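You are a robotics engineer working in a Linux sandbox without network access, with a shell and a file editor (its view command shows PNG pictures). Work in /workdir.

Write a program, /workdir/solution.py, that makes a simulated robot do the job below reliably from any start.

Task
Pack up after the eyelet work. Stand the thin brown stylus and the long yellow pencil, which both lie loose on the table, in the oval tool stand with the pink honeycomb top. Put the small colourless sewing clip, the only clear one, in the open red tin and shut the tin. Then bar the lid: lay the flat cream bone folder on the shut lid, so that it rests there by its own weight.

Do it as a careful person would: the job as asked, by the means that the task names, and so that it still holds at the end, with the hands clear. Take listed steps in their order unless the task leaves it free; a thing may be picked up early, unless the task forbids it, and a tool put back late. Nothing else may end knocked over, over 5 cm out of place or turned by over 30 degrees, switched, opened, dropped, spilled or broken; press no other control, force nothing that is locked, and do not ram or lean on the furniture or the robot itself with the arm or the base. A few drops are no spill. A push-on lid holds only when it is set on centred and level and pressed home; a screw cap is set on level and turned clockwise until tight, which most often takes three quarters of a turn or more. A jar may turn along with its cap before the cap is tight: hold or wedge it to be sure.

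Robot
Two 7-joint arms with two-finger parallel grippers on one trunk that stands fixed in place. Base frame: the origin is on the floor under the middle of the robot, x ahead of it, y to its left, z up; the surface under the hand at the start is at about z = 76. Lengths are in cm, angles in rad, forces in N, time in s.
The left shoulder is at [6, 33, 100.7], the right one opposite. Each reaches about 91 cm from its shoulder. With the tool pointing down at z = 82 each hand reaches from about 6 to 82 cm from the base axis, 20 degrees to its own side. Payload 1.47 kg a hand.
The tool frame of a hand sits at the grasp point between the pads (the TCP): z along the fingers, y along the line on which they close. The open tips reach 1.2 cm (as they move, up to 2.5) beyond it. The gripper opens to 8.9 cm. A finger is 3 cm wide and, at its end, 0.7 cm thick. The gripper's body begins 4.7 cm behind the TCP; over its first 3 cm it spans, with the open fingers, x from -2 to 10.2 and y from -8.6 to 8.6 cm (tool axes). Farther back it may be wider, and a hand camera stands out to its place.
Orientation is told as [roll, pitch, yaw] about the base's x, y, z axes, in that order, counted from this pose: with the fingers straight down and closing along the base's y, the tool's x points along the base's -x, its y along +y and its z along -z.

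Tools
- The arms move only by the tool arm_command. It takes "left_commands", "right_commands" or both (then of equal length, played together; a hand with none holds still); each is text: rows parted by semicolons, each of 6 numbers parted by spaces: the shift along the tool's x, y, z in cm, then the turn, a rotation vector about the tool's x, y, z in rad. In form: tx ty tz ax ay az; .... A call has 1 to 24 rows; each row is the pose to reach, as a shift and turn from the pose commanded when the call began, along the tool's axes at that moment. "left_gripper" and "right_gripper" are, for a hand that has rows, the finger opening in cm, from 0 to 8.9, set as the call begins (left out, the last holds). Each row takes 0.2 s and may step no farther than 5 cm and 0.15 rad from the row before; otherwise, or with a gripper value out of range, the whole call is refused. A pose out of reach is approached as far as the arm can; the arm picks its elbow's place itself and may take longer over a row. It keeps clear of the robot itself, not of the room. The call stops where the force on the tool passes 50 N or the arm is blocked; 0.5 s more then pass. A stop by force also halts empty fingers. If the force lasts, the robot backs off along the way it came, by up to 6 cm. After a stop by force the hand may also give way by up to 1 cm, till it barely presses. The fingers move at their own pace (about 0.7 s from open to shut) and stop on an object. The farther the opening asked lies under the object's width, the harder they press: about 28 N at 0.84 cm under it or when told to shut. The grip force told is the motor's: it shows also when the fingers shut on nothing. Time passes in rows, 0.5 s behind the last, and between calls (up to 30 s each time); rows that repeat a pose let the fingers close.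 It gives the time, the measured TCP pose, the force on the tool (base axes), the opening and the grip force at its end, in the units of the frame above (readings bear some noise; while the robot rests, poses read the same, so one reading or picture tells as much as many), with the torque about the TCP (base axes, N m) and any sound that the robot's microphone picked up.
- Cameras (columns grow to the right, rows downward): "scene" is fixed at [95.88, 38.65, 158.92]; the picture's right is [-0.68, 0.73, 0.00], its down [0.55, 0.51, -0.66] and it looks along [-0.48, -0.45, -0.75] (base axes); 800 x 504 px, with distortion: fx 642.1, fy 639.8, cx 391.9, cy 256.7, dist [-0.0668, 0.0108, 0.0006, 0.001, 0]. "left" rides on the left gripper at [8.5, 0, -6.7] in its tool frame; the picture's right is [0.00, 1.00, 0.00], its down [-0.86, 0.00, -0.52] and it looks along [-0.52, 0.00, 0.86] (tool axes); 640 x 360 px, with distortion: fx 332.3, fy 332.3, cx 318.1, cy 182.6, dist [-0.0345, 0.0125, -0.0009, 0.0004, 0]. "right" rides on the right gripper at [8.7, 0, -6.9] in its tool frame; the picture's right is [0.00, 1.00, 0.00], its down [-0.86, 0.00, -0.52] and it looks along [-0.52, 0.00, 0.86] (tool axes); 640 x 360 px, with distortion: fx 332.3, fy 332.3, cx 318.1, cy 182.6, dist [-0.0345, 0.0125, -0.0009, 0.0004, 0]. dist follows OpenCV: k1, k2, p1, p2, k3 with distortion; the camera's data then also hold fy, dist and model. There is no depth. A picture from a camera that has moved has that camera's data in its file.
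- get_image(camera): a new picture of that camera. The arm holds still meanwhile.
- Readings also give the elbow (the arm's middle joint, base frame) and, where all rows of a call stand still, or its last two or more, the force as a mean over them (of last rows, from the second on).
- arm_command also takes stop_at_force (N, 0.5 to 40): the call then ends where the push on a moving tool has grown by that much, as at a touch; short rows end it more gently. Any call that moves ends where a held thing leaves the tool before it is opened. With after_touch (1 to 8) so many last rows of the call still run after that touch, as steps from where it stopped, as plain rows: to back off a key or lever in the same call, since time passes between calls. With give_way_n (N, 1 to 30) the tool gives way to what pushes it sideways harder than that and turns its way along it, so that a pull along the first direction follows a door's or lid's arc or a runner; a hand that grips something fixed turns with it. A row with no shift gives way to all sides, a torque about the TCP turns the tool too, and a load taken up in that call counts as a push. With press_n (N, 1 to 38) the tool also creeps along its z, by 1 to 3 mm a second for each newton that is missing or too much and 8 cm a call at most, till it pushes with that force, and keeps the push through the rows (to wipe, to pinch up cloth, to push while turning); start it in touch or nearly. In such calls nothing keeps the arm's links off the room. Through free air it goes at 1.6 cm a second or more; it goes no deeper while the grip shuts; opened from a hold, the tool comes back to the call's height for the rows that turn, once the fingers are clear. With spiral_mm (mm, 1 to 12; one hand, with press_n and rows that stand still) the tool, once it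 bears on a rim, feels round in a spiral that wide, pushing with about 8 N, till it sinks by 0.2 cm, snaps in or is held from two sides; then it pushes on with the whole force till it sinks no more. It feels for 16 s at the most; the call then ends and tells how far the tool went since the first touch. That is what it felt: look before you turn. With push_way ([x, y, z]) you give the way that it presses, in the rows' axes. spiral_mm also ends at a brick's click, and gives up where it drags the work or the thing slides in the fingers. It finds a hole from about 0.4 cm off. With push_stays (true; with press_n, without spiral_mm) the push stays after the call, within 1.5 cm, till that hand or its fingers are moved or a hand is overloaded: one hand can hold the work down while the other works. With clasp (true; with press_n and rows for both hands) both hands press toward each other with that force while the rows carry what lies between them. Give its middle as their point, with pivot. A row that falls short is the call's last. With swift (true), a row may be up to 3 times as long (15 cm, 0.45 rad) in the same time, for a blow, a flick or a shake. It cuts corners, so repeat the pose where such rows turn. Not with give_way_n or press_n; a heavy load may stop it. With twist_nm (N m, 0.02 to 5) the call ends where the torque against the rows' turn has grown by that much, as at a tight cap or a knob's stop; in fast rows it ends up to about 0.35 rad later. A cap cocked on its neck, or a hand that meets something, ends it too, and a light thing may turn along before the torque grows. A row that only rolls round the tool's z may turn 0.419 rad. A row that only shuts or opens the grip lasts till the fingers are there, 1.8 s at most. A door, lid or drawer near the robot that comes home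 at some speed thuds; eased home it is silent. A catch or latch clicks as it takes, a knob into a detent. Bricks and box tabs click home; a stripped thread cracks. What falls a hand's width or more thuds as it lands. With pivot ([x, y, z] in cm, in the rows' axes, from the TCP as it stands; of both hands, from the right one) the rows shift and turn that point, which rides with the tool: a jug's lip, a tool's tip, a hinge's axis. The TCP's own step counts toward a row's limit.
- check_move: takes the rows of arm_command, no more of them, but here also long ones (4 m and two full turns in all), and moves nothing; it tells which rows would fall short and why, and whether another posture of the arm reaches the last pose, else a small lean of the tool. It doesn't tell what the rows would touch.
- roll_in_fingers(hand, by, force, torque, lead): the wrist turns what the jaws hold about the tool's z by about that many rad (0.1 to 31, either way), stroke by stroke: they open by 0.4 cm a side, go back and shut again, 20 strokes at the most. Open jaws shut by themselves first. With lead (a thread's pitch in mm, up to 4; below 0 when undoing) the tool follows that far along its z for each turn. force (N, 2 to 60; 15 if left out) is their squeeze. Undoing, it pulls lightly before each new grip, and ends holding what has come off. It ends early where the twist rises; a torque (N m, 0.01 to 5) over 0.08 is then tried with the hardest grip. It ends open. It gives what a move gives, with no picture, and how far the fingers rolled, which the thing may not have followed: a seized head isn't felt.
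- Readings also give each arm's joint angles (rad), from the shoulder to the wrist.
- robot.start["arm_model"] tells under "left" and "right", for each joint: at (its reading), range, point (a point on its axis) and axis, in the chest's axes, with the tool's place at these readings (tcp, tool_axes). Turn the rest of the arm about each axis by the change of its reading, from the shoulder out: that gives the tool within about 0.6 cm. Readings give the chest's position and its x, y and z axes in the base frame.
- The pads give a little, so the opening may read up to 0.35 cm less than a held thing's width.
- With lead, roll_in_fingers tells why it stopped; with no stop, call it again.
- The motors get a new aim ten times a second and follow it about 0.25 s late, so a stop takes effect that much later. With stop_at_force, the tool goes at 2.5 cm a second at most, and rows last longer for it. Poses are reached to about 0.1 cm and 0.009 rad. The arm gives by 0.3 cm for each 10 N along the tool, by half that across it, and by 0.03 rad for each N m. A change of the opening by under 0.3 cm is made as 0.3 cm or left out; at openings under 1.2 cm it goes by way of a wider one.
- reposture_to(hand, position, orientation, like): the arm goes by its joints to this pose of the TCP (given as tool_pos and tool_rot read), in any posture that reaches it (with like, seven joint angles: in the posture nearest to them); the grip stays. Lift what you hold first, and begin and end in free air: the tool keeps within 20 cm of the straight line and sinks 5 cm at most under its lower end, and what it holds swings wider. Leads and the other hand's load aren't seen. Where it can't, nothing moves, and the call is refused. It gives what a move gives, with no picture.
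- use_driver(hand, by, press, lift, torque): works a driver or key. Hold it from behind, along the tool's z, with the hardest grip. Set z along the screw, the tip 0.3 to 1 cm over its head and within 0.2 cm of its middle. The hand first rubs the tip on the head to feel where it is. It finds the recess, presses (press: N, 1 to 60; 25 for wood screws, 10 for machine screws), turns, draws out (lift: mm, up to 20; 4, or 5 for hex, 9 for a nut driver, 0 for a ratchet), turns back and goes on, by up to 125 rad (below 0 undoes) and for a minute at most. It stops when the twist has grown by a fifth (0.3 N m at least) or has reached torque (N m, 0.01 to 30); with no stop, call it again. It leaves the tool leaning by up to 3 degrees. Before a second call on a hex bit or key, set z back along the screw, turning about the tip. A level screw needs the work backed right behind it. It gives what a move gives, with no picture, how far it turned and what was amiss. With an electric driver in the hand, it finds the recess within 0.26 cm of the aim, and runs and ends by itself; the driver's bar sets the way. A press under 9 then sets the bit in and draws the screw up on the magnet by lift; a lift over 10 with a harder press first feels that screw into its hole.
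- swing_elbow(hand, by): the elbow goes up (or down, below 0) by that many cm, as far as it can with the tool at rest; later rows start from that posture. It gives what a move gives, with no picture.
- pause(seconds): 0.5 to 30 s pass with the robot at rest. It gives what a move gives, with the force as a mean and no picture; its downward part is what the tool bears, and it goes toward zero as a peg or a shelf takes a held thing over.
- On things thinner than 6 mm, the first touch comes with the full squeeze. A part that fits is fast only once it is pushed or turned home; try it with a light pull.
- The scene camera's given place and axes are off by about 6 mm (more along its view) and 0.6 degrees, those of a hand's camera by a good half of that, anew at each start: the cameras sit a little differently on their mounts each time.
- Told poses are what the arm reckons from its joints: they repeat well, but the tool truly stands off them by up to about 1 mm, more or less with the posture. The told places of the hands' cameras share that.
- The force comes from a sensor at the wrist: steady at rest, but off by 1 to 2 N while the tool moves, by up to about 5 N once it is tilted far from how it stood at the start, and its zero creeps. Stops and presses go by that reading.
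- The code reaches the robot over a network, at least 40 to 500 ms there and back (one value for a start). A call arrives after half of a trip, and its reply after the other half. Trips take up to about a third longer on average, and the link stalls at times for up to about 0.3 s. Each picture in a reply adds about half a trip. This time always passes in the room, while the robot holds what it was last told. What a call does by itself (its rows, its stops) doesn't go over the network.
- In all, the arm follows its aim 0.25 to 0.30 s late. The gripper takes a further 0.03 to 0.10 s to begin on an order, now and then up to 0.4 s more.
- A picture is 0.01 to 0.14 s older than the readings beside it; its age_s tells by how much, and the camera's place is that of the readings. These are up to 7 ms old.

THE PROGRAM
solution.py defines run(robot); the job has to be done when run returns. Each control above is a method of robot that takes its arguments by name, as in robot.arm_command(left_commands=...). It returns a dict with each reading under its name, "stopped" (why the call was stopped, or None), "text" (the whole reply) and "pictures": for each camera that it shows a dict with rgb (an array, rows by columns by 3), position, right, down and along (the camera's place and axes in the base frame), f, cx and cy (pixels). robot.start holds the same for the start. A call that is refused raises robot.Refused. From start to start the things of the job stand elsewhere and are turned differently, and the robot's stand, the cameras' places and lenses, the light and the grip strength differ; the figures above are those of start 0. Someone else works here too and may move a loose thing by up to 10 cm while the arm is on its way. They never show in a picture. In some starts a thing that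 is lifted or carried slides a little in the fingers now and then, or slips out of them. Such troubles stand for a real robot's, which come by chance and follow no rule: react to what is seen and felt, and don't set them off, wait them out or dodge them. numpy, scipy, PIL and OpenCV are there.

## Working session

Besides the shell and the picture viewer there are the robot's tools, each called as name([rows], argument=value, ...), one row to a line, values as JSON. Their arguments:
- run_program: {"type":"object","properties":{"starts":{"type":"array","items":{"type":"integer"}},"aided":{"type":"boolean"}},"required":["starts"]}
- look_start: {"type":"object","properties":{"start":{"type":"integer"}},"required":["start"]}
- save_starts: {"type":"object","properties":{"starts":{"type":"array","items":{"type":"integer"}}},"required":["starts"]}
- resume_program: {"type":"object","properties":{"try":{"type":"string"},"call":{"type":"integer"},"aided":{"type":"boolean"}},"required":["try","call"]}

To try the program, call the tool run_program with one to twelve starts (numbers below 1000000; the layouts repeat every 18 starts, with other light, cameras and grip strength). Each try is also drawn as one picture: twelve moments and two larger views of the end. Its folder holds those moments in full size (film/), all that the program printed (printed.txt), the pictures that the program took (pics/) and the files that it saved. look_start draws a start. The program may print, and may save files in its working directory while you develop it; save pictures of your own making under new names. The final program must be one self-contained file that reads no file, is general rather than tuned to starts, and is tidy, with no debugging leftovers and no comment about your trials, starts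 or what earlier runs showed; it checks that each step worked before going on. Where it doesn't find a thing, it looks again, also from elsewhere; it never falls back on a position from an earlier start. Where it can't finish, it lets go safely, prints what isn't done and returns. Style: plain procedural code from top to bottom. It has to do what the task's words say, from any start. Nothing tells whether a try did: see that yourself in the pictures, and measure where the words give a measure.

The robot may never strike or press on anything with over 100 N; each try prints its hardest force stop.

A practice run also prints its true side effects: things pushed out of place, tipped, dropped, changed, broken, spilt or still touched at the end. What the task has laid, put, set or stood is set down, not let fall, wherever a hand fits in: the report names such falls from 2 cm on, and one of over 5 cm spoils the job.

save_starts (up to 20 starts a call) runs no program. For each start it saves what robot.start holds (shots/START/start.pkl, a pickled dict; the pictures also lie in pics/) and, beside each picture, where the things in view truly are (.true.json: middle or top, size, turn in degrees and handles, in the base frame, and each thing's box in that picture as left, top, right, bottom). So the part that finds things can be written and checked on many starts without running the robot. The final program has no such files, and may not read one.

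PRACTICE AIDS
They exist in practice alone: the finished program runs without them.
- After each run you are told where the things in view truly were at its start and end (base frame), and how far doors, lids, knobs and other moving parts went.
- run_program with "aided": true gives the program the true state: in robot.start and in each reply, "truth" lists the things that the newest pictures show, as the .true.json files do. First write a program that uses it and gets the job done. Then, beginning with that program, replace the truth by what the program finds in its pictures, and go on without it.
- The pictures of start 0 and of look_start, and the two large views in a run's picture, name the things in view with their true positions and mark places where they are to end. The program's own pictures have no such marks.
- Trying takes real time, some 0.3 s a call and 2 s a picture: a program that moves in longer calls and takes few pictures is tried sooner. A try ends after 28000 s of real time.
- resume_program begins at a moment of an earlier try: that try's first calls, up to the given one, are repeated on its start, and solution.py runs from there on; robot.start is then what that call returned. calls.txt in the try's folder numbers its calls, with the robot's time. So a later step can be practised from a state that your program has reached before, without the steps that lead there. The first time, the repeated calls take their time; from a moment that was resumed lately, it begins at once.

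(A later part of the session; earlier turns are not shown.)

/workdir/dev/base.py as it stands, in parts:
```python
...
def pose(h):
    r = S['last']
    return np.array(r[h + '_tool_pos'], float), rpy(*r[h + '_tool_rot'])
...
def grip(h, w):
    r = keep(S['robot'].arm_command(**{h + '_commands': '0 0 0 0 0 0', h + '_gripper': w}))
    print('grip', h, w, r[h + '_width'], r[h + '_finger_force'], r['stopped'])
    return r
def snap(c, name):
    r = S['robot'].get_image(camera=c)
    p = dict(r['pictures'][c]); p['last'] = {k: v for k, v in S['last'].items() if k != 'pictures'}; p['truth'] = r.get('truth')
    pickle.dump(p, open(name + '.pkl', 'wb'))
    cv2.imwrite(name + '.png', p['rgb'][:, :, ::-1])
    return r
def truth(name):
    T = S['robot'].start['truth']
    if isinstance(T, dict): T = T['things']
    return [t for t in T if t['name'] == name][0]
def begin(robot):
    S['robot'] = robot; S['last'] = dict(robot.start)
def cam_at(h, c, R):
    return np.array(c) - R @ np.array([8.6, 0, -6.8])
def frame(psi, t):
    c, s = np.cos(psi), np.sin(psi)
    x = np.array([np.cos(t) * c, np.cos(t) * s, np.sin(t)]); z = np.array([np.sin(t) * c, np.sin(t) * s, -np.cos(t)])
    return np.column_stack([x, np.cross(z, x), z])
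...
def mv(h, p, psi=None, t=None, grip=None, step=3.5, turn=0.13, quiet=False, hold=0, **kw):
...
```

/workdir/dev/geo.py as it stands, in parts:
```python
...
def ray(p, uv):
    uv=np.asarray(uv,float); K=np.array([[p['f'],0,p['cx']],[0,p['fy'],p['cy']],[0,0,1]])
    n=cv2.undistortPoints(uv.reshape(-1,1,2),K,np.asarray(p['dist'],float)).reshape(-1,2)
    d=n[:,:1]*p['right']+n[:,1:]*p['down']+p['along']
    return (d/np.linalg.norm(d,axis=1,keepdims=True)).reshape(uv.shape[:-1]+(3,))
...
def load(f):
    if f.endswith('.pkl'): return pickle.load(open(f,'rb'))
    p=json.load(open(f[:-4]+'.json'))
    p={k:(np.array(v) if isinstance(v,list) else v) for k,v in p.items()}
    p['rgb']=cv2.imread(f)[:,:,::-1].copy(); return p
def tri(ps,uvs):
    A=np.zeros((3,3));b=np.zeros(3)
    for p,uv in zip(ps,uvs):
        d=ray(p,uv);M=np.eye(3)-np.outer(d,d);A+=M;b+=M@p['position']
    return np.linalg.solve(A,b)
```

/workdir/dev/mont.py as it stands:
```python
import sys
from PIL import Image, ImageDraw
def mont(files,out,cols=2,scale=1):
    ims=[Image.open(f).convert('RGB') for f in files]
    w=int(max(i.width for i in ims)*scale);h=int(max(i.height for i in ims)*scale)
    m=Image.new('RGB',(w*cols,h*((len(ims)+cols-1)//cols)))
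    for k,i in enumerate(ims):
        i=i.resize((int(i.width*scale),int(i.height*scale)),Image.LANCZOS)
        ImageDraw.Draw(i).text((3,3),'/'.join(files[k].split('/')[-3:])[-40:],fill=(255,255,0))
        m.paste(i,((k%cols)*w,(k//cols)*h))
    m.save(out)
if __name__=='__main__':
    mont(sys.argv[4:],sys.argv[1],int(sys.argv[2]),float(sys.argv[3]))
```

resume_program(try="runs/003_start3", call=24, aided=true)

```text
start 3: the program ran to its end; ended at 148 s after 96 calls; force stops 0; side effects: stylus is still touched; picture: runs/004_start3/film.png
truly, at the start (base frame, cm): pencil middle [32.5, -31.8, 76.4], turned -90.0 degrees; tool stand middle [50.0, -18.0, 77.7], turned -90.0 degrees; embossing stylus middle [31.0, -10.9, 76.3], turned -90.0 degrees; sewing clip middle [46.0, 12.0, 76.3], turned -90.0 degrees; eyelet tin middle [45.0, 0.0, 76.5], turned -90.0 degrees; tin lid middle [45.0, 5.4, 80.4], turned to 115.0 degrees (shut 0.0, open 115.0); bone folder middle [68.6, -26.1, 76.5], turned -174.0 degrees; eyelet middle [45.0, 2.2, 76.3], turned -53.0 degrees; clip jaw middle [46.0, 11.8, 76.6], turned to -0.0 degrees (shut 0.0, open 32.0); eyelet middle [43.8, 0.0, 76.3], turned -53.0 degrees; eyelet middle [45.9, 1.1, 76.3], turned -53.0 degrees; eyelet middle [45.7, -1.1, 76.3], turned -53.0 degrees; eyelet middle [45.3, -2.2, 76.3], turned -53.0 degrees; pear card middle [67.5, -31.8, 77.6], turned 23.0 degrees; glue bottle middle [70.1, -8.6, 78.2], turned 146.0 degrees; plain gift tag middle [58.3, 26.5, 76.0], turned 121.0 degrees
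truly, at the end (base frame, cm): pencil middle [32.5, -31.8, 76.4], turned -90.0 degrees; tool stand middle [49.9, -18.4, 77.7], turned -89.0 degrees; embossing stylus middle [49.8, -17.2, 87.0], turned 83.0 degrees; sewing clip middle [46.0, 12.0, 76.3], turned -90.0 degrees; eyelet tin middle [45.0, 0.0, 76.5], turned -90.0 degrees; tin lid middle [45.0, 5.4, 80.4], turned to 115.0 degrees (shut 0.0, open 115.0); bone folder middle [68.6, -26.1, 76.5], turned -174.0 degrees; eyelet middle [45.3, -2.2, 76.3], turned -53.0 degrees; eyelet middle [45.7, -1.1, 76.3], turned -53.0 degrees; eyelet middle [43.8, 0.0, 76.3], turned -53.0 degrees; eyelet middle [45.9, 1.1, 76.3], turned -53.0 degrees; eyelet middle [45.0, 2.2, 76.3], turned -53.0 degrees; glue bottle middle [70.1, -8.6, 78.2], turned 146.0 degrees; clip jaw middle [66.9, -4.8, 76.8], turned to 2.0 degrees (shut 0.0, open 32.0); sewing clip middle [66.7, -4.8, 76.5], turned 4.0 degrees; pear card middle [67.5, -31.8, 77.6], turned 23.0 degrees
truly, parts that move: tin lid turns from 0 (shut) to 115 (open) degrees: 115 at the start, 115 to 115 on the way, 115 at the end; clip jaw turns from 0 (shut) to 32 (open) degrees: -0 at the start, -0 to 2 on the way, 2 at the end; tag end turns from 0 (shut) to 80 (open) degrees: 0 at the start, 0 to 0 on the way, 0 at the end; tag end turns from 0 (shut) to 80 (open) degrees: 0 at the start, 0 to 0 on the way, 0 at the end; clip jaw turns from 0 (shut) to 32 (open) degrees: -0 at the start, -0 to -0 on the way, -0 at the end; clip jaw turns from 0 (shut) to 32 (open) degrees: 2 at the start, 2 to 2 on the way, 2 at the end; booklet cover turns from 0 (shut) to 178 (open) degrees: -0 at the start, -0 to -0 on the way, -0 at the end; tag end turns from 0 (shut) to 80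 (open) degrees: 0 at the start, 0 to 0 on the way, 0 at the end
ht [ 47.153 -17.62   91.171] 3.14 -0.79 err [-0.063  0.05   0.019] 0.005  F [-0.4, 0.0, 0.1] w 0.57 26.0 J [1.084, -0.346, -0.721, 2.663, -1.698, 0.44, -1.314] t 36.5 []
0 0 tip [ 0.026 -0.041 76.41 ] True [-0.4, -0.2, 0.4] [([50.0, -18.0, 77.7], -90.0, 0), ([49.7, -17.7, 82.9], 86.0, 1)]
0 -0.25 tip [-0.03  -0.305 76.418] True [-0.8, -0.1, 0.3] [([50.0, -18.0, 77.7], -90.0, 0), ([49.6, -17.9, 82.9], 86.0, 1)]
0 -0.5 tip [ 0.022 -0.514 76.373] True [-0.6, 0.1, 0.4] [([50.0, -18.1, 77.7], -90.0, 0), ([49.7, -18.1, 82.9], 85.0, 3)]
0 -0.7 tip [ 0.024 -0.623 77.238] True [-0.5, -0.2, 0.0] [([49.9, -18.2, 77.7], -90.0, 0), ([49.6, -18.2, 83.7], 84.0, 3)]
0 -0.9 tip [-0.015 -0.808 77.543] True [-0.8, 0.2, 0.4] [([49.9, -18.2, 77.7], -89.0, 0), ([49.6, -18.4, 84.0], 84.0, 4)]
0 0.25 tip [-0.046  0.174 77.005] True [-0.5, -0.3, 0.2] [([49.9, -18.3, 77.7], -89.0, 0), ([49.6, -17.3, 83.5], 83.0, 4)]
0 0.5 tip [-0.016  0.414 79.395] True [-0.7, -0.4, 0.6] [([49.9, -18.3, 77.7], -89.0, 0), ([49.6, -17.1, 85.9], 83.0, 4)]
0 0.7 tip [ 0.033  0.773 77.338] True [-0.4, -0.2, 0.2] [([49.9, -18.4, 77.7], -89.0, 0), ([49.6, -16.7, 83.8], 84.0, 5)]
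0 0.9 tip [ 0.013  0.913 76.388] True [-0.6, -0.1, 0.3] [([49.9, -18.4, 77.7], -89.0, 0), ([49.6, -16.6, 82.9], 84.0, 5)]
-0.25 0 tip [-0.208 -0.1   79.373] True [-0.6, -0.4, 0.3] [([49.9, -18.4, 77.7], -89.0, 0), ([49.4, -17.6, 85.9], 84.0, 4)]
-0.5 0 tip [-0.399  0.01  79.393] True [-0.8, -0.4, 0.8] [([49.9, -18.4, 77.7], -89.0, 0), ([49.1, -17.6, 85.9], 83.0, 5)]
-0.7 0 tip [-0.702  0.015 79.375] True [-0.8, -0.4, 0.7] [([49.9, -18.4, 77.7], -89.0, 0), ([48.9, -17.6, 85.9], 83.0, 5)]
-0.9 0 tip [-0.868  0.032 79.38 ] True [-0.7, -0.4, 0.5] [([49.9, -18.4, 77.7], -89.0, 0), ([48.7, -17.5, 85.9], 83.0, 6)]
0.25 0 tip [ 0.173  0.058 79.338] True [-0.5, -0.4, 0.6] [([49.9, -18.4, 77.7], -89.0, 0), ([49.7, -17.6, 85.9], 83.0, 6)]
0.5 0 tip [ 0.503 -0.01  79.338] True [-0.5, -0.3, 0.4] [([49.9, -18.4, 77.7], -89.0, 0), ([50.0, -17.6, 85.9], 83.0, 7)]
0.7 0 tip [ 0.662  0.022 79.32 ] True [-0.5, -0.4, 0.4] [([49.9, -18.4, 77.7], -89.0, 0), ([50.1, -17.6, 85.8], 83.0, 8)]
0.9 0 tip [ 0.923  0.03  79.318] True [-0.4, -0.3, 0.5] [([49.9, -18.4, 77.7], -89.0, 0), ([50.3, -17.6, 85.8], 83.0, 8)]
0.9 0.9 tip [ 0.971  0.91  79.293] True [-0.3, -0.4, 0.5] [([49.9, -18.4, 77.7], -89.0, 0), ([50.4, -16.7, 85.8], 83.0, 9)]
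0.5 0.5 tip [ 0.583  0.485 79.268] True [-0.2, -0.3, 0.6] [([49.9, -18.4, 77.7], -89.0, 0), ([50.0, -17.1, 85.8], 83.0, 9)]
```

```bash
cd /workdir; cat > dev/t1.py <<'E'
import sys; sys.path.insert(0,'dev')
from geo import *
def cam(s):
    p=load(f'shots/{s}/pics/000_scene.png')
    T=json.load(open(f'shots/{s}/pics/000_scene.true.json'))['things']
    c=[t for t in T if t['name']=='tool stand'][0]['centre']
    p['position']=p['position']-np.array([c[0]-60,c[1]+8,0]); return p
print('lamp neck/top', tri([cam(11),cam(16)],[(90,275),(228,420)]))
print('lamp mouth', tri([cam(9),cam(16)],[(178,36),(290,425)]), tri([cam(9),cam(11)],[(178,36),(250,375)]))
# shelf front edge: planes through edge
import itertools
L={6:[(400,462),(790,320)],7:[(300,493),(790,463)],8:[(10,444),(790,484)],10:[(350,500),(790,352)],14:[(340,497),(790,243)],15:[(90,500),(790,362)]}
A=[];b=[]
for s,uv in L.items():
    p=cam(s); d=ray(p,np.array(uv,float)); n=np.cross(d[0],d[1]); n/=np.linalg.norm(n); A.append(n[[0,2]]); b.append(n@p['position']-n[1]*0)
print('shelf edge x,z',np.linalg.lstsq(np.array(A),np.array(b),rcond=None)[0])
print('glue stick top',tri([cam(0),cam(5),cam(12)],[(33,428),(82,174),(78,190)]))
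print('plate corner',tri([cam(0),cam(7)],[(360,121),(213,182)]))
E
python3 dev/t1.py; python3 dev/mont.py dev/a.png 2 1.3 runs/004_start3/p_0.00_0.00.png runs/004_start3/p_0.50_0.00.png runs/002_start0/bf.png runs/002_start0/sc2.png
```

```text
lamp neck/top [ 83.29618811 -53.31716436 131.92323593]
lamp mouth [ 82.00173416 -47.98131891 123.56177573] [ 81.96737691 -49.12707666 122.79571251]
shelf edge x,z [100.21738914 125.89538635]
glue stick top [ 99.9536515  -19.2540469   86.30368313]
plate corner [ 22.40410162 -39.84969296  78.08542094]
```

View /workdir/dev/a.png

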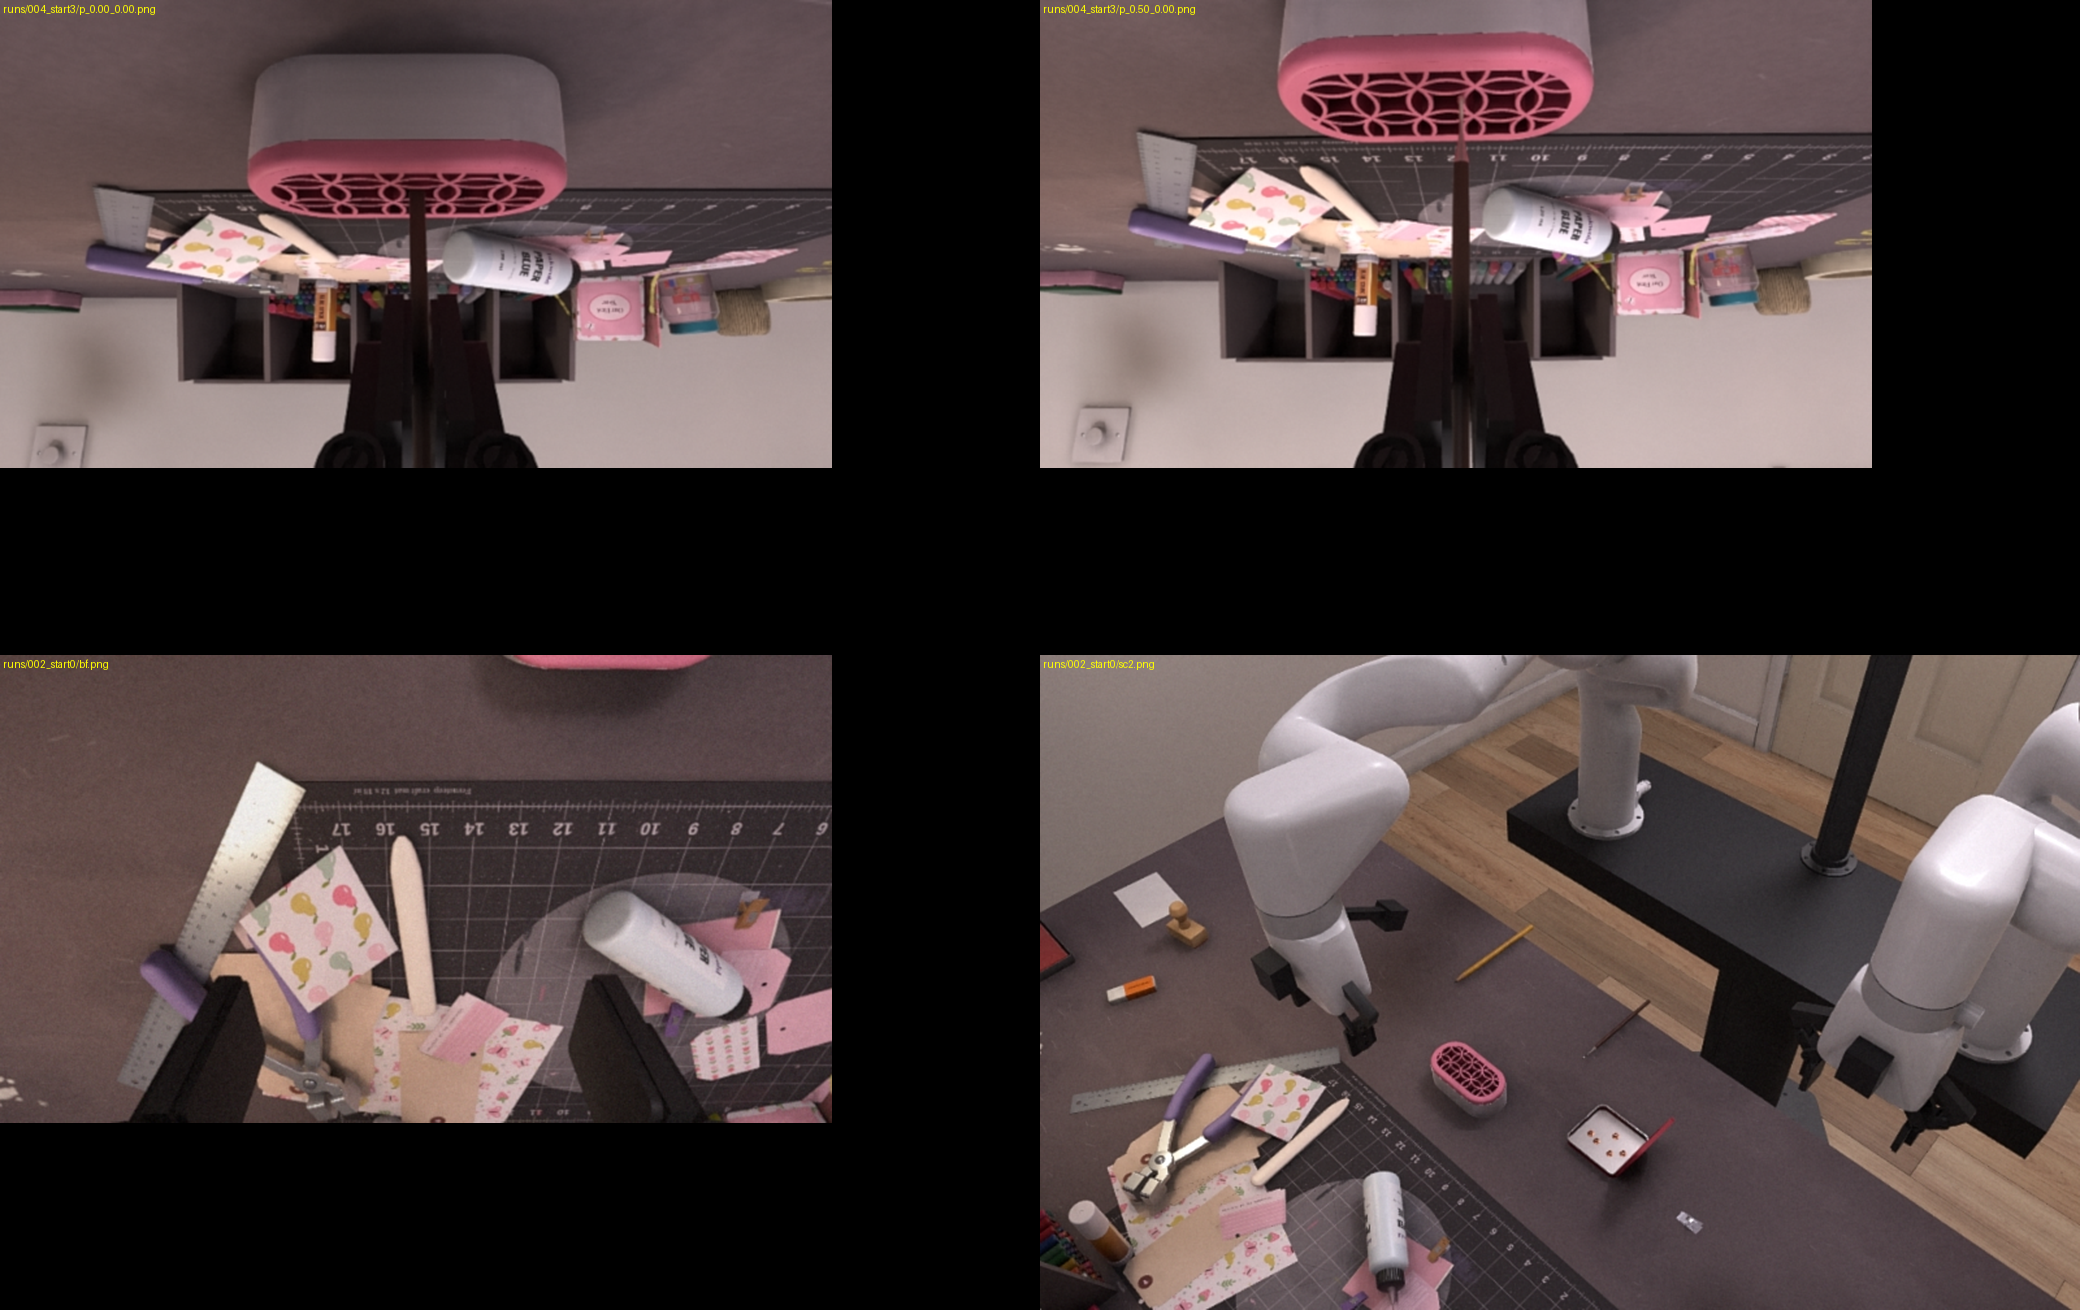

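```bash
cd /workdir; cat > dev/e4.py <<'E'
import json
def tr(r, *names):
    return [(x['name'][:9], x['centre'], x.get('yaw'), x.get('tilt'), x.get('now')) for x in r['truth'] if x['name'] in names]
def view(h, pt, dist, name):
    sh = np.array([6, 33 if h == 'left' else -33]); d = np.array(pt[:2]) - sh
    psi = np.arctan2(d[1], d[0]); t = np.interp(np.hypot(*d), [28, 55, 80], [0, 0.45, 0.8])
    R = frame(psi, t); c = np.array([pt[0], pt[1], 76]) - dist * R @ np.array([-0.52, 0, 0.854])
    p = cam_at(h, c, R); q = pose(h)[0]
    if q[2] < 95: mv(h, [q[0], q[1], 95], quiet=True)
    mv(h, [p[0], p[1], max(p[2], 95)], psi, t, grip=8.9, quiet=True)
    mv(h, p, psi, t)
    return snap(h, name)
def low(psi, t):
    return frame(psi, t) @ np.array([-1.5 if t > 0.02 else 0, 0, 2.52])
def pinch(h, g, psi, t, w, floor=76.0):
    g = np.array([g[0], g[1], floor]) - low(psi, t)
    q = pose(h)[0]
    mv(h, [g[0], g[1], max(q[2], g[2] + 3)], psi, t, grip=w, quiet=True)
    mv(h, g + [0, 0, 1.0], psi, t)
    mv(h, g + [0, 0, -0.5], psi, t, step=0.25, stop_at_force=2)
    grip(h, 0)
def run(robot):
    begin(robot)
    N = ('pencil', 'embossing stylus', 'tool stand')
    st = np.array(truth('tool stand')['centre']); tin = np.array(truth('eyelet tin')['centre']); cl = np.array(truth('sewing clip')['centre']); bf = np.array(truth('bone folder')['centre'])
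    mv('left', [35, 38, 100], 0, 0)
    print(robot.check_move(right_commands='0 0 10 0 0 0; -70 0 10 0 0 0'))
    print(robot.check_move(right_commands='0 0 10 0 0 0'))
    view('right', st - [10, 0, 0], 42, 'survey')
    for name, L, hole in (('embossing stylus', 13, 2.21), ('pencil', 15, -3.28)):
        k = name[:3]
        c = np.array(truth(name)['centre'])
        view('right', c, 24, k + '_v')
        pinch('right', c, 0, 0, 2.4)
        snap('right', k + '_h0')
        mv('right', pose('right')[0] + [0, 0, 1.5])
        rel = np.array([st[0] - 13, st[1] - 4, 76])
        mv('right', rel + [0, 0, 4], 1.4, 0)
        mv('right', rel + [0, 0, 2.0], step=0.25, stop_at_force=2)
        grip('right', 2.4)
        r = view('right', rel, 22, k + '_v2'); print(tr(r, *N))
        c = np.array([x for x in r['truth'] if x['name'] == name][0]['centre'])
        u = np.array([np.cos(1.4), np.sin(1.4), 0]); tipw = c + u * L / 2
        pinch('right', tipw - 8.5 * u, 1.4, np.pi / 4, 2.4)
        p, R = pose('right'); tip = R.T @ (tipw - p); print('tip', tip)
        snap('right', k + '_h1')
        mv('right', p + [0, 0, 3])
        psi, t = np.pi, -np.pi / 4; o = frame(psi, t) @ tip
        mv('right', [p[0], p[1], 79 - o[2]], psi, t)
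        hl = np.array([st[0] - 0.28, st[1] + hole, 0])
        mv('right', hl + [-5, 0, 77] - o)
        mv('right', hl + [-5, 0, 75] - o, step=0.2, stop_at_force=1.5)
        print('tip touch', pose('right')[0] + pose('right')[1] @ tip)
        r = snap('right', k + '_touch'); print(tr(r, *N))
        mv('right', hl + [-5, 0, 80.3] - o); snap('right', k + '_before')
        mv('right', hl + [0, 0, 80.3] - o); mv('right', hl + [0, 0, 80.0] - o, psi, t)
        r = snap('right', k + '_hover'); print(tr(r, *N))
        mv('right', hl + [0, 0, 75.8] - o, step=0.25, stop_at_force=2.5)
        print('tip in', pose('right')[0] + pose('right')[1] @ tip)
        grip('right', 2.0)
        p, R = pose('right'); mv('right', p - R[:, 2] * 3 + [-4, 0, 0], step=1.5)
        r = snap('right', k + '_after'); print(tr(r, *N))
        mv('right', pose('right')[0] + [-3, 0, 8])
    r = view('right', st, 32, 'standing'); print(tr(r, *N))
    mv('right', [35, -38, 100], 0, 0)
    N = ('sewing clip', 'eyelet tin', 'tin lid', 'clip jaw')
    view('left', tin, 28, 'tin_v')
    view('left', cl, 22, 'clip_v')
    pinch('left', cl, np.pi / 2, 0, 2.6)
    r = snap('left', 'clip_h'); print(tr(r, *N))
    mv('left', pose('left')[0] + [0, 0, 9])
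    mv('left', tin + [-1.0, -1.8, 11], -np.pi / 2, 0)
    r = snap('left', 'clip_over'); print(tr(r, *N))
    mv('left', [tin[0] - 1.5, tin[1] - 1.7, 79.25])
    grip('left', 1.7)
    mv('left', pose('left')[0] + [0, 0, 6])
    r = snap('left', 'clip_after'); print(tr(r, *N))
    view('left', tin, 26, 'tin_v2')
    H = tin + [0, 3.7, 0.6]
    def arc(a, rad=6.0, off=1.5):
        return H + rad * np.array([0, -np.cos(a), np.sin(a)]) + np.array([0, np.sin(a), np.cos(a)]) * 0.7 + [0, 0.75 * min(1, a / 0.8), 2.5]
    a = np.radians(115)
    mv('left', arc(a) + [0, 2, 8], 0, 0, grip=0)
    mv('left', arc(a) + [0, 2, 0])
    for d in (115, 105, 95, 85, 70, 55, 40, 25, 12):
        mv('left', arc(np.radians(d)), step=0.5)
        r = snap('scene', 'lid%d' % d); print(d, tr(r, *N))
    r = mv('left', arc(0) + [0, 0, -1.5], step=0.2, stop_at_force=12); print(r['text'][-400:])
    mv('left', pose('left')[0] + [0, 0, 5])
    r = view('left', tin, 26, 'tin_v3'); print(tr(r, *N))
    mv('left', [35, 38, 100], 0, 0)
    N = ('bone folder', 'eyelet tin', 'tin lid', 'pear card')
    view('right', bf, 30, 'bf_v')
    psi = np.radians(6); u = np.array([np.cos(psi), np.sin(psi), 0]); t = 0.3
    pinch('right', bf - 3.5 * u, psi, t, 3.4, 76.2)
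    p, R = pose('right'); mid = R.T @ (bf - p)
    r = snap('right', 'bf_h0'); print(tr(r, *N))
    mv('right', p + [0, 0, 7])
    r = snap('right', 'bf_h1'); print(tr(r, *N))
    tin = np.array([x for x in snap('scene', 'x')['truth'] if x['name'] == 'eyelet tin'][0]['centre'])
    mv('right', p + [0, 0, 17])
    psi = 0.7; o = frame(psi, t) @ mid
    mv('right', [tin[0] - o[0], tin[1] - o[1], p[2] + 17], psi, t)
    r = snap('right', 'bf_h2'); print(tr(r, *N))
    mv('right', tin + [0, 0, 3] - o)
    mv('right', tin + [0, 0, 0] - o, step=0.2, stop_at_force=1.5)
    r = snap('right', 'bf_h3'); print(tr(r, *N))
    grip('right', 3.4)
    r = view('right', tin, 30, 'final'); print(tr(r, *N))
E
cat dev/base.py dev/e4.py > solution.py
```

```text
(no output)
```

run_program(starts=[0], aided=true)

```text
start 0: the program ran to its end; ended at 236 s after 159 calls; force stops 0; side effects: none; picture: runs/005_start0/film.png
truly, at the start (base frame, cm): pencil middle [42.5, -21.8, 76.4], turned -90.0 degrees; tool stand middle [60.0, -8.0, 77.7], turned -90.0 degrees; embossing stylus middle [41.0, -0.9, 76.3], turned -90.0 degrees; sewing clip middle [56.0, 22.0, 76.3], turned -90.0 degrees; eyelet tin middle [55.0, 10.0, 76.5], turned -90.0 degrees; tin lid middle [55.0, 15.4, 80.4], turned to 115.0 degrees (shut 0.0, open 115.0); bone folder middle [78.6, -16.1, 76.5], turned -174.0 degrees; clip jaw middle [56.0, 21.8, 76.6], turned to -0.0 degrees (shut 0.0, open 32.0); eyelet middle [55.0, 12.2, 76.3], turned -53.0 degrees; eyelet middle [53.8, 10.0, 76.3], turned -53.0 degrees; eyelet middle [55.9, 11.1, 76.3], turned -53.0 degrees; eyelet middle [55.7, 8.9, 76.3], turned -53.0 degrees; eyelet middle [55.3, 7.8, 76.3], turned -53.0 degrees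; plain gift tag middle [68.3, 36.5, 76.0], turned 121.0 degrees; tag end middle [70.6, 37.9, 76.0], turned to 0.0 degrees (shut 0.0, open 80.0)
truly, at the end (base frame, cm): pencil middle [60.2, -11.4, 83.9], turned 90.0 degrees; tool stand middle [60.0, -8.0, 77.7], turned -90.0 degrees; embossing stylus middle [58.9, -6.3, 82.8], turned 77.0 degrees; sewing clip middle [48.9, 24.5, 76.3], turned -107.0 degrees; eyelet tin middle [55.0, 9.9, 76.5], turned -90.0 degrees; tin lid middle [55.0, 9.9, 77.1], turned to -0.0 degrees (shut 0.0, open 115.0); bone folder middle [55.1, 9.9, 77.5], turned -139.0 degrees; clip jaw middle [48.8, 24.3, 76.6], turned to -0.0 degrees (shut 0.0, open 32.0); clip jaw middle [76.9, 5.2, 76.8], turned to 2.2 degrees (shut 0.0, open 32.0); sewing clip middle [76.7, 5.2, 76.5], turned 4.0 degrees; glue bottle middle [80.1, 1.4, 78.3], turned 146.0 degrees; booklet cover middle [81.4, 4.2, 76.4], turned to -0.0 degrees (shut 0.0, open 178.0); booklet middle [81.4, 4.3, 76.3], turned -78.0 degrees; floral-backed gift tag middle [83.0, 6.6, 76.4], turned -177.0 degrees; tag end middle [83.0, 9.1, 76.5], turned to -0.0 degrees (shut 0.0, open 80.0); plain gift tag middle [68.3, 36.5, 76.0], turned 121.0 degrees
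truly, parts that move: tin lid turns from 0 (shut) to 115 (open) degrees: 115 at the start, -0 to 115 on the way, -0 at the end; clip jaw turns from 0 (shut) to 32 (open) degrees: -0 at the start, -0 to 2 on the way, -0 at the end; tag end turns from 0 (shut) to 80 (open) degrees: 0 at the start, 0 to 0 on the way, -0 at the end; clip jaw turns from 0 (shut) to 32 (open) degrees: -0 at the start, -0 to -0 on the way, -0 at the end; clip jaw turns from 0 (shut) to 32 (open) degrees: 2 at the start, 2 to 2.2 on the way, 2.2 at the end; booklet cover turns from 0 (shut) to 178 (open) degrees: -0 at the start, -0 to -0 on the way, -0 at the end; clip jaw turns from 0 (shut) to 32 (open) degrees: -0 at the start, -0 to -0 on the way, -0 at the end; clip jaw turns from 0 (shut) to 32 (open) degrees: -0 at the start, -0 to -0 on the way, -0 at the end
0.428, 0.367, -0.182, 1.967, 0.316, 0.094, -0.25] t 209.3 []
mv right [ 75.804 -16.394  80.051] 0.10 0.30 err [-0.054  0.004 -0.081] 0.004  F [0.1, -0.3, -0.5] w 3.35 0.1 J [0.463, 0.874, -0.302, 1.372, 0.291, 0.641, -0.014] t 213.0 []
mv right [ 75.804 -16.394  78.551] 0.10 0.30 err [-0.014  0.084  0.439] 0.003 stopped in row 6 (right hand): the force on the tool changed by as muc F [-0.2, -0.5, -0.4] w 3.35 0.0 J [0.459, 0.892, -0.295, 1.37, 0.293, 0.625, -0.016] t 215.2 []
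grip right 0 1.85 28.2 None
[('eyelet ti', [55.0, 9.9, 76.5], -90.0, 0, None), ('tin lid', [55.0, 9.9, 77.1], None, None, -0.0), ('bone fold', [78.6, -16.1, 76.5], -174.0, 0, None), ('pear card', [77.5, -21.7, 77.6], 22.0, 22, None)]
mv right [ 75.86 -16.37  86.04] 0.10 0.30 err [-0.13 -0.02 -0.12] 0.000  F [-0.2, -0.5, -0.8] w 1.85 28.0 J [0.469, 0.784, -0.319, 1.349, 0.257, 0.752, 0.005] t 218.5 []
[('eyelet ti', [55.0, 9.9, 76.5], -90.0, 0, None), ('tin lid', [55.0, 9.9, 77.1], None, None, -0.0), ('bone fold', [78.5, -16.2, 83.4], -174.0, 0, None), ('pear card', [77.5, -21.7, 77.6], 22.0, 22, None)]
mv right [ 75.86 -16.37  96.04] 0.10 0.30 err [ 0.   -0.04  0.08] 0.000  F [0.0, -0.3, -0.7] w 1.85 27.8 J [0.459, 0.698, -0.335, 1.196, 0.211, 0.988, 0.033] t 220.7 []
mv right [52.877  8.135 96.04 ] 0.70 0.30 err [ 0.063 -0.045  0.   ] 0.005  F [0.3, -0.6, -0.7] w 1.85 27.4 J [0.834, 0.314, -0.127, 1.761, 0.049, 0.766, -0.012] t 223.5 []
[('eyelet ti', [55.0, 9.9, 76.5], -90.0, 0, None), ('tin lid', [55.0, 9.9, 77.1], None, None, -0.0), ('bone fold', [55.1, 10.0, 93.3], -140.0, 2, None)]
mv right [52.877  8.135 82.032] 0.70 0.30 err [-0.017  0.055  0.068] 0.000  F [-0.1, -0.2, -0.7] w 1.85 27.2 J [0.841, 0.52, -0.124, 1.89, 0.12, 0.431, -0.061] t 225.6 []
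mv right [52.877  8.135 79.032] 0.70 0.30 err [0.003 0.015 1.038] 0.000 stopped in row 12 (right hand): the force on the tool changed by as mu F [-0.1, 0.0, 0.0] w 1.85 28.3 J [0.833, 0.56, -0.113, 1.894, 0.127, 0.389, -0.068] t 228.9 []
[('eyelet ti', [55.0, 9.9, 76.5], -90.0, 0, None), ('tin lid', [55.0, 9.9, 77.1], None, None, -0.0), ('bone fold', [55.0, 10.0, 77.5], -140.0, 1, None)]
grip right 3.4 3.4 0.1 None
mv right [51.472  6.812 95.525] 0.72 0.59 err [-0.072  0.098  0.085] 0.006  F [-0.5, -0.4, -0.5] w 8.88 0.1 J [0.855, 0.155, -0.134, 2.143, 0.052, 0.255, -0.03] t 235.4 []
[('eyelet ti', [55.0, 9.9, 76.5], -90.0, 0, None), ('tin lid', [55.0, 9.9, 77.1], None, None, -0.0), ('bone fold', [55.1, 9.9, 77.5], -139.0, 0, None)]
```

```bash
cd /workdir; sed -e 's/ J \[[^]]*\]//; s/stopped in row [0-9]* ([a-z]* hand): the force on the tool changed by as mu[ch]*/TOUCH/' runs/005_start0/printed.txt | cut -c1-250 | grep -v '^mv' | grep -v '^\(left_\|right_\|chest\)' | head -60; grep -n -B3 -A3 'grip left 0' runs/005_start0/printed.txt | cut -c1-200 | head -20; cd runs/005_start0; python3 ../../dev/mont.py ../../dev/a.png 3 1 survey.png emb_v.png emb_touch.png emb_hover.png emb_after.png pen_v.png pen_touch.png pen_before.png pen_after.png standing.png tin_v.png clip_v.png clip_h.png tin_v3.png bf_h1.png bf_h2.png bf_h3.png final.png
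```

```text
{'stopped': None, 'text': 'right hand would fall short: row 2 (row 2: the arm is stretched; short by 37.6 cm and 0.0 rad; no clear posture reaches the last pose from here)', 'right hand would fall short': 'row 2 (row 2: the arm is stretched; short by
{'stopped': None, 'text': 'every row is in reach', 'every row is in reach': '', 'truth': [{'name': 'pencil', 'centre': [42.5, -21.8, 76.4], 'size': [0.7, 0.7, 15.0], 'yaw': -90.0, 'tilt': 90, 'foot_top_z': [76.0, 76.7]}, {'name': 'tool stand', 'centr
grip right 0 0.55 26.6 None
grip right 2.4 2.4 0.1 None
[('pencil', [42.5, -21.8, 76.4], -90.0, 90, None), ('tool stan', [60.0, -8.0, 77.7], -90.0, 0, None), ('embossing', [47.1, -12.1, 76.3], -10.0, 90, None)]
grip right 0 0.55 26.4 None
tip [4.776 0.034 8.309]
tip touch [54.683 -5.781 76.081]
[('pencil', [42.5, -21.8, 76.4], -90.0, 90, None), ('tool stan', [60.0, -8.0, 77.7], -90.0, 0, None), ('embossing', [54.8, -5.8, 82.5], 80.0, 0, None)]
[('pencil', [42.5, -21.8, 76.4], -90.0, 90, None), ('tool stan', [60.0, -8.0, 77.7], -90.0, 0, None), ('embossing', [59.7, -5.8, 86.4], 80.0, 0, None)]
tip in [59.892 -5.753 76.487]
grip right 2.0 2.0 0.1 None
[('pencil', [42.5, -21.8, 76.4], -90.0, 90, None), ('tool stan', [60.0, -8.0, 77.7], -90.0, 0, None), ('embossing', [58.9, -6.3, 82.8], 78.0, 10, None)]
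grip right 0 0.72 28.4 None
grip right 2.4 2.4 0.0 None
[('pencil', [47.1, -12.0, 76.4], -10.0, 90, None), ('tool stan', [60.0, -8.0, 77.7], -90.0, 0, None), ('embossing', [58.9, -6.3, 82.8], 78.0, 10, None)]
grip right 0 0.72 27.9 None
tip [4.832 0.101 8.306]
tip touch [ 54.733 -11.262  75.959]
[('pencil', [54.8, -11.4, 83.5], 89.0, 1, None), ('tool stan', [60.0, -8.0, 77.7], -90.0, 0, None), ('embossing', [58.9, -6.3, 82.8], 78.0, 10, None)]
[('pencil', [59.7, -11.4, 87.5], 89.0, 1, None), ('tool stan', [60.0, -8.0, 77.7], -90.0, 0, None), ('embossing', [58.9, -6.3, 82.8], 78.0, 10, None)]
tip in [ 59.782 -11.285  76.361]
grip right 2.0 2.0 0.1 None
[('pencil', [60.2, -11.4, 83.9], 90.0, 5, None), ('tool stan', [60.0, -8.0, 77.7], -90.0, 0, None), ('embossing', [58.9, -6.3, 82.8], 77.0, 11, None)]
[('pencil', [60.2, -11.4, 83.9], 90.0, 5, None), ('tool stan', [60.0, -8.0, 77.7], -90.0, 0, None), ('embossing', [58.9, -6.3, 82.8], 77.0, 11, None)]
grip left 0 1.0 28.3 None
[('sewing cl', [56.0, 22.0, 76.3], -90.0, 0, None), ('eyelet ti', [55.0, 10.0, 76.5], -90.0, 0, None), ('tin lid', [55.0, 15.4, 80.4], None, None, 115.0), ('clip jaw', [56.0, 21.8, 76.6], None, None, -0.0), ('clip jaw', [76.9, 5.2, 76.8], None, None,
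[('sewing cl', [48.9, 24.5, 76.3], -107.0, 0, None), ('eyelet ti', [55.0, 10.0, 76.5], -90.0, 0, None), ('tin lid', [55.0, 15.4, 80.4], None, None, 115.0), ('clip jaw', [48.8, 24.3, 76.6], None, None, -0.0), ('clip jaw', [76.9, 5.2, 76.8], None, None
grip left 1.7 1.68 0.0 None
[('sewing cl', [48.9, 24.5, 76.3], -107.0, 0, None), ('eyelet ti', [54.9, 10.0, 76.5], -90.0, 0, None), ('tin lid', [55.0, 15.4, 80.4], None, None, 115.0), ('clip jaw', [48.8, 24.3, 76.6], None, None, -0.0), ('clip jaw', [76.9, 5.2, 76.8], None, None
115 [('sewing cl', [48.9, 24.5, 76.3], -107.0, 0, None), ('eyelet ti', [54.9, 10.0, 76.5], -90.0, 0, None), ('tin lid', [55.0, 15.0, 80.6], None, None, 109.5), ('clip jaw', [48.8, 24.3, 76.6], None, None, -0.0), ('clip jaw', [76.9, 5.2, 76.8], None, 
105 [('sewing cl', [48.9, 24.5, 76.3], -107.0, 0, None), ('eyelet ti', [54.9, 10.0, 76.5], -90.0, 0, None), ('tin lid', [54.9, 14.6, 80.7], None, None, 102.0), ('clip jaw', [48.8, 24.3, 76.6], None, None, -0.0), ('clip jaw', [76.9, 5.2, 76.8], None, 
95 [('sewing cl', [48.9, 24.5, 76.3], -107.0, 0, None), ('eyelet ti', [54.9, 10.0, 76.5], -90.0, 0, None), ('tin lid', [54.9, 14.0, 80.8], None, None, 93.8), ('clip jaw', [48.8, 24.3, 76.6], None, None, -0.0), ('clip jaw', [76.9, 5.2, 76.8], None, No
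85 [('sewing cl', [48.9, 24.5, 76.3], -107.0, 0, None), ('eyelet ti', [54.9, 10.0, 76.5], -90.0, 0, None), ('tin lid', [54.9, 13.5, 80.8], None, None, 85.9), ('clip jaw', [48.8, 24.3, 76.6], None, None, -0.0), ('clip jaw', [76.9, 5.2, 76.8], None, No
70 [('sewing cl', [48.9, 24.5, 76.3], -107.0, 0, None), ('eyelet ti', [54.9, 10.0, 76.5], -90.0, 0, None), ('tin lid', [54.9, 12.7, 80.7], None, None, 72.9), ('clip jaw', [48.8, 24.3, 76.6], None, None, -0.0), ('clip jaw', [76.9, 5.2, 76.8], None, No
55 [('sewing cl', [48.9, 24.5, 76.3], -107.0, 0, None), ('eyelet ti', [54.9, 10.0, 76.5], -90.0, 0, None), ('tin lid', [54.9, 11.9, 80.3], None, None, 60.0), ('clip jaw', [48.8, 24.3, 76.6], None, None, -0.0), ('clip jaw', [76.9, 5.2, 76.8], None, No
40 [('sewing cl', [48.9, 24.5, 76.3], -107.0, 0, None), ('eyelet ti', [54.9, 10.0, 76.5], -90.0, 0, None), ('tin lid', [54.9, 11.2, 79.8], None, None, 46.6), ('clip jaw', [48.8, 24.3, 76.6], None, None, -0.0), ('clip jaw', [76.9, 5.2, 76.8], None, No
25 [('sewing cl', [48.9, 24.5, 76.3], -107.0, 0, None), ('eyelet ti', [54.9, 10.0, 76.5], -90.0, 0, None), ('tin lid', [54.9, 10.5, 79.1], None, None, 30.8), ('clip jaw', [48.8, 24.3, 76.6], None, None, -0.0), ('clip jaw', [76.9, 5.2, 76.8], None, No
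12 [('sewing cl', [48.9, 24.5, 76.3], -107.0, 0, None), ('eyelet ti', [54.9, 10.0, 76.5], -90.0, 0, None), ('tin lid', [54.9, 10.2, 78.3], None, None, 17.3), ('clip jaw', [48.8, 24.3, 76.6], None, None, -0.0), ('clip jaw', [76.9, 5.2, 76.8], None, No
5, 1.319, 0.093]
left joints allow a turn about the tool's z of: [4.189, -3.142]
heard: click
TOUCH as was asked; the commanded pose now lies on the row's line, as far along as the tool got
[('sewing cl', [48.9, 24.5, 76.3], -107.0, 0, None), ('eyelet ti', [55.0, 9.9, 76.5], -90.0, 0, None), ('tin lid', [55.0, 9.9, 77.1], None, None, -0.0), ('clip jaw', [48.8, 24.3, 76.6], None, None, -0.0), ('clip jaw', [76.9, 5.2, 76.8], None, None, 2
grip right 0 1.85 28.2 None
[('eyelet ti', [55.0, 9.9, 76.5], -90.0, 0, None), ('tin lid', [55.0, 9.9, 77.1], None, None, -0.0), ('bone fold', [78.6, -16.1, 76.5], -174.0, 0, None), ('pear card', [77.5, -21.7, 77.6], 22.0, 22, None)]
[('eyelet ti', [55.0, 9.9, 76.5], -90.0, 0, None), ('tin lid', [55.0, 9.9, 77.1], None, None, -0.0), ('bone fold', [78.5, -16.2, 83.4], -174.0, 0, None), ('pear card', [77.5, -21.7, 77.6], 22.0, 22, None)]
[('eyelet ti', [55.0, 9.9, 76.5], -90.0, 0, None), ('tin lid', [55.0, 9.9, 77.1], None, None, -0.0), ('bone fold', [55.1, 10.0, 93.3], -140.0, 2, None)]
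[('eyelet ti', [55.0, 9.9, 76.5], -90.0, 0, None), ('tin lid', [55.0, 9.9, 77.1], None, None, -0.0), ('bone fold', [55.0, 10.0, 77.5], -140.0, 1, None)]
grip right 3.4 3.4 0.1 None
[('eyelet ti', [55.0, 9.9, 76.5], -90.0, 0, None), ('tin lid', [55.0, 9.9, 77.1], None, None, -0.0), ('bone fold', [55.1, 9.9, 77.5], -139.0, 0, None)]
69-mv left [54.155 22.406 88.174] -0.22 0.39 err [ 0.005 -0.066  0.046] 0.006  F [-0.1, 0.1, 0.6] w 8.88 0.0 J [0.113, 0.005, 0.103, 2.459, -0.009, 0.286, 0.005] t 145.4 []
70-mv left [56.   22.   79.52] 1.57 0.00 err [ 0.   -0.02  0.08] 0.006  F [0.2, -0.3, -0.1] w 2.55 0.0 J [0.206, 0.387, 0.012, 2.068, -0.012, 0.688, 1.803] t 150.9 []
71-mv left [56.   22.   78.02] 1.57 0.00 err [-0.02 -0.01  0.47] 0.006 stopped in row 6 (left hand): the force on the tool changed by as much F [0.0, -0.1, 0.4] w 2.55 0.0 J [0.206, 0.41, 0.012, 2.072
72:grip left 0 1.0 28.3 None
73-[('sewing cl', [56.0, 22.0, 76.3], -90.0, 0, None), ('eyelet ti', [55.0, 10.0, 76.5], -90.0, 0, None), ('tin lid', [55.0, 15.4, 80.4], None, None, 115.0), ('clip jaw', [56.0, 21.8, 76.6], None, Non
74-mv left [55.98 21.99 87.51] 1.58 0.00 err [0.01 0.01 0.  ] 0.001 stopped in row 3 (left hand): the held thing left the tool; the comman F [0.3, 0.0, -0.2] w 0.0 22.3 J [0.209, 0.244, 0.007, 2.011, 
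75-mv left [54.   8.2 87.5] -1.57 0.00 err [-0.07 -0.01 -0.02] 0.002  F [0.4, 0.0, -0.3] w 0.0 22.7 J [0.058, 0.363, 0.464, 1.89, -0.199, 0.934, -0.958] t 162.8 []
```

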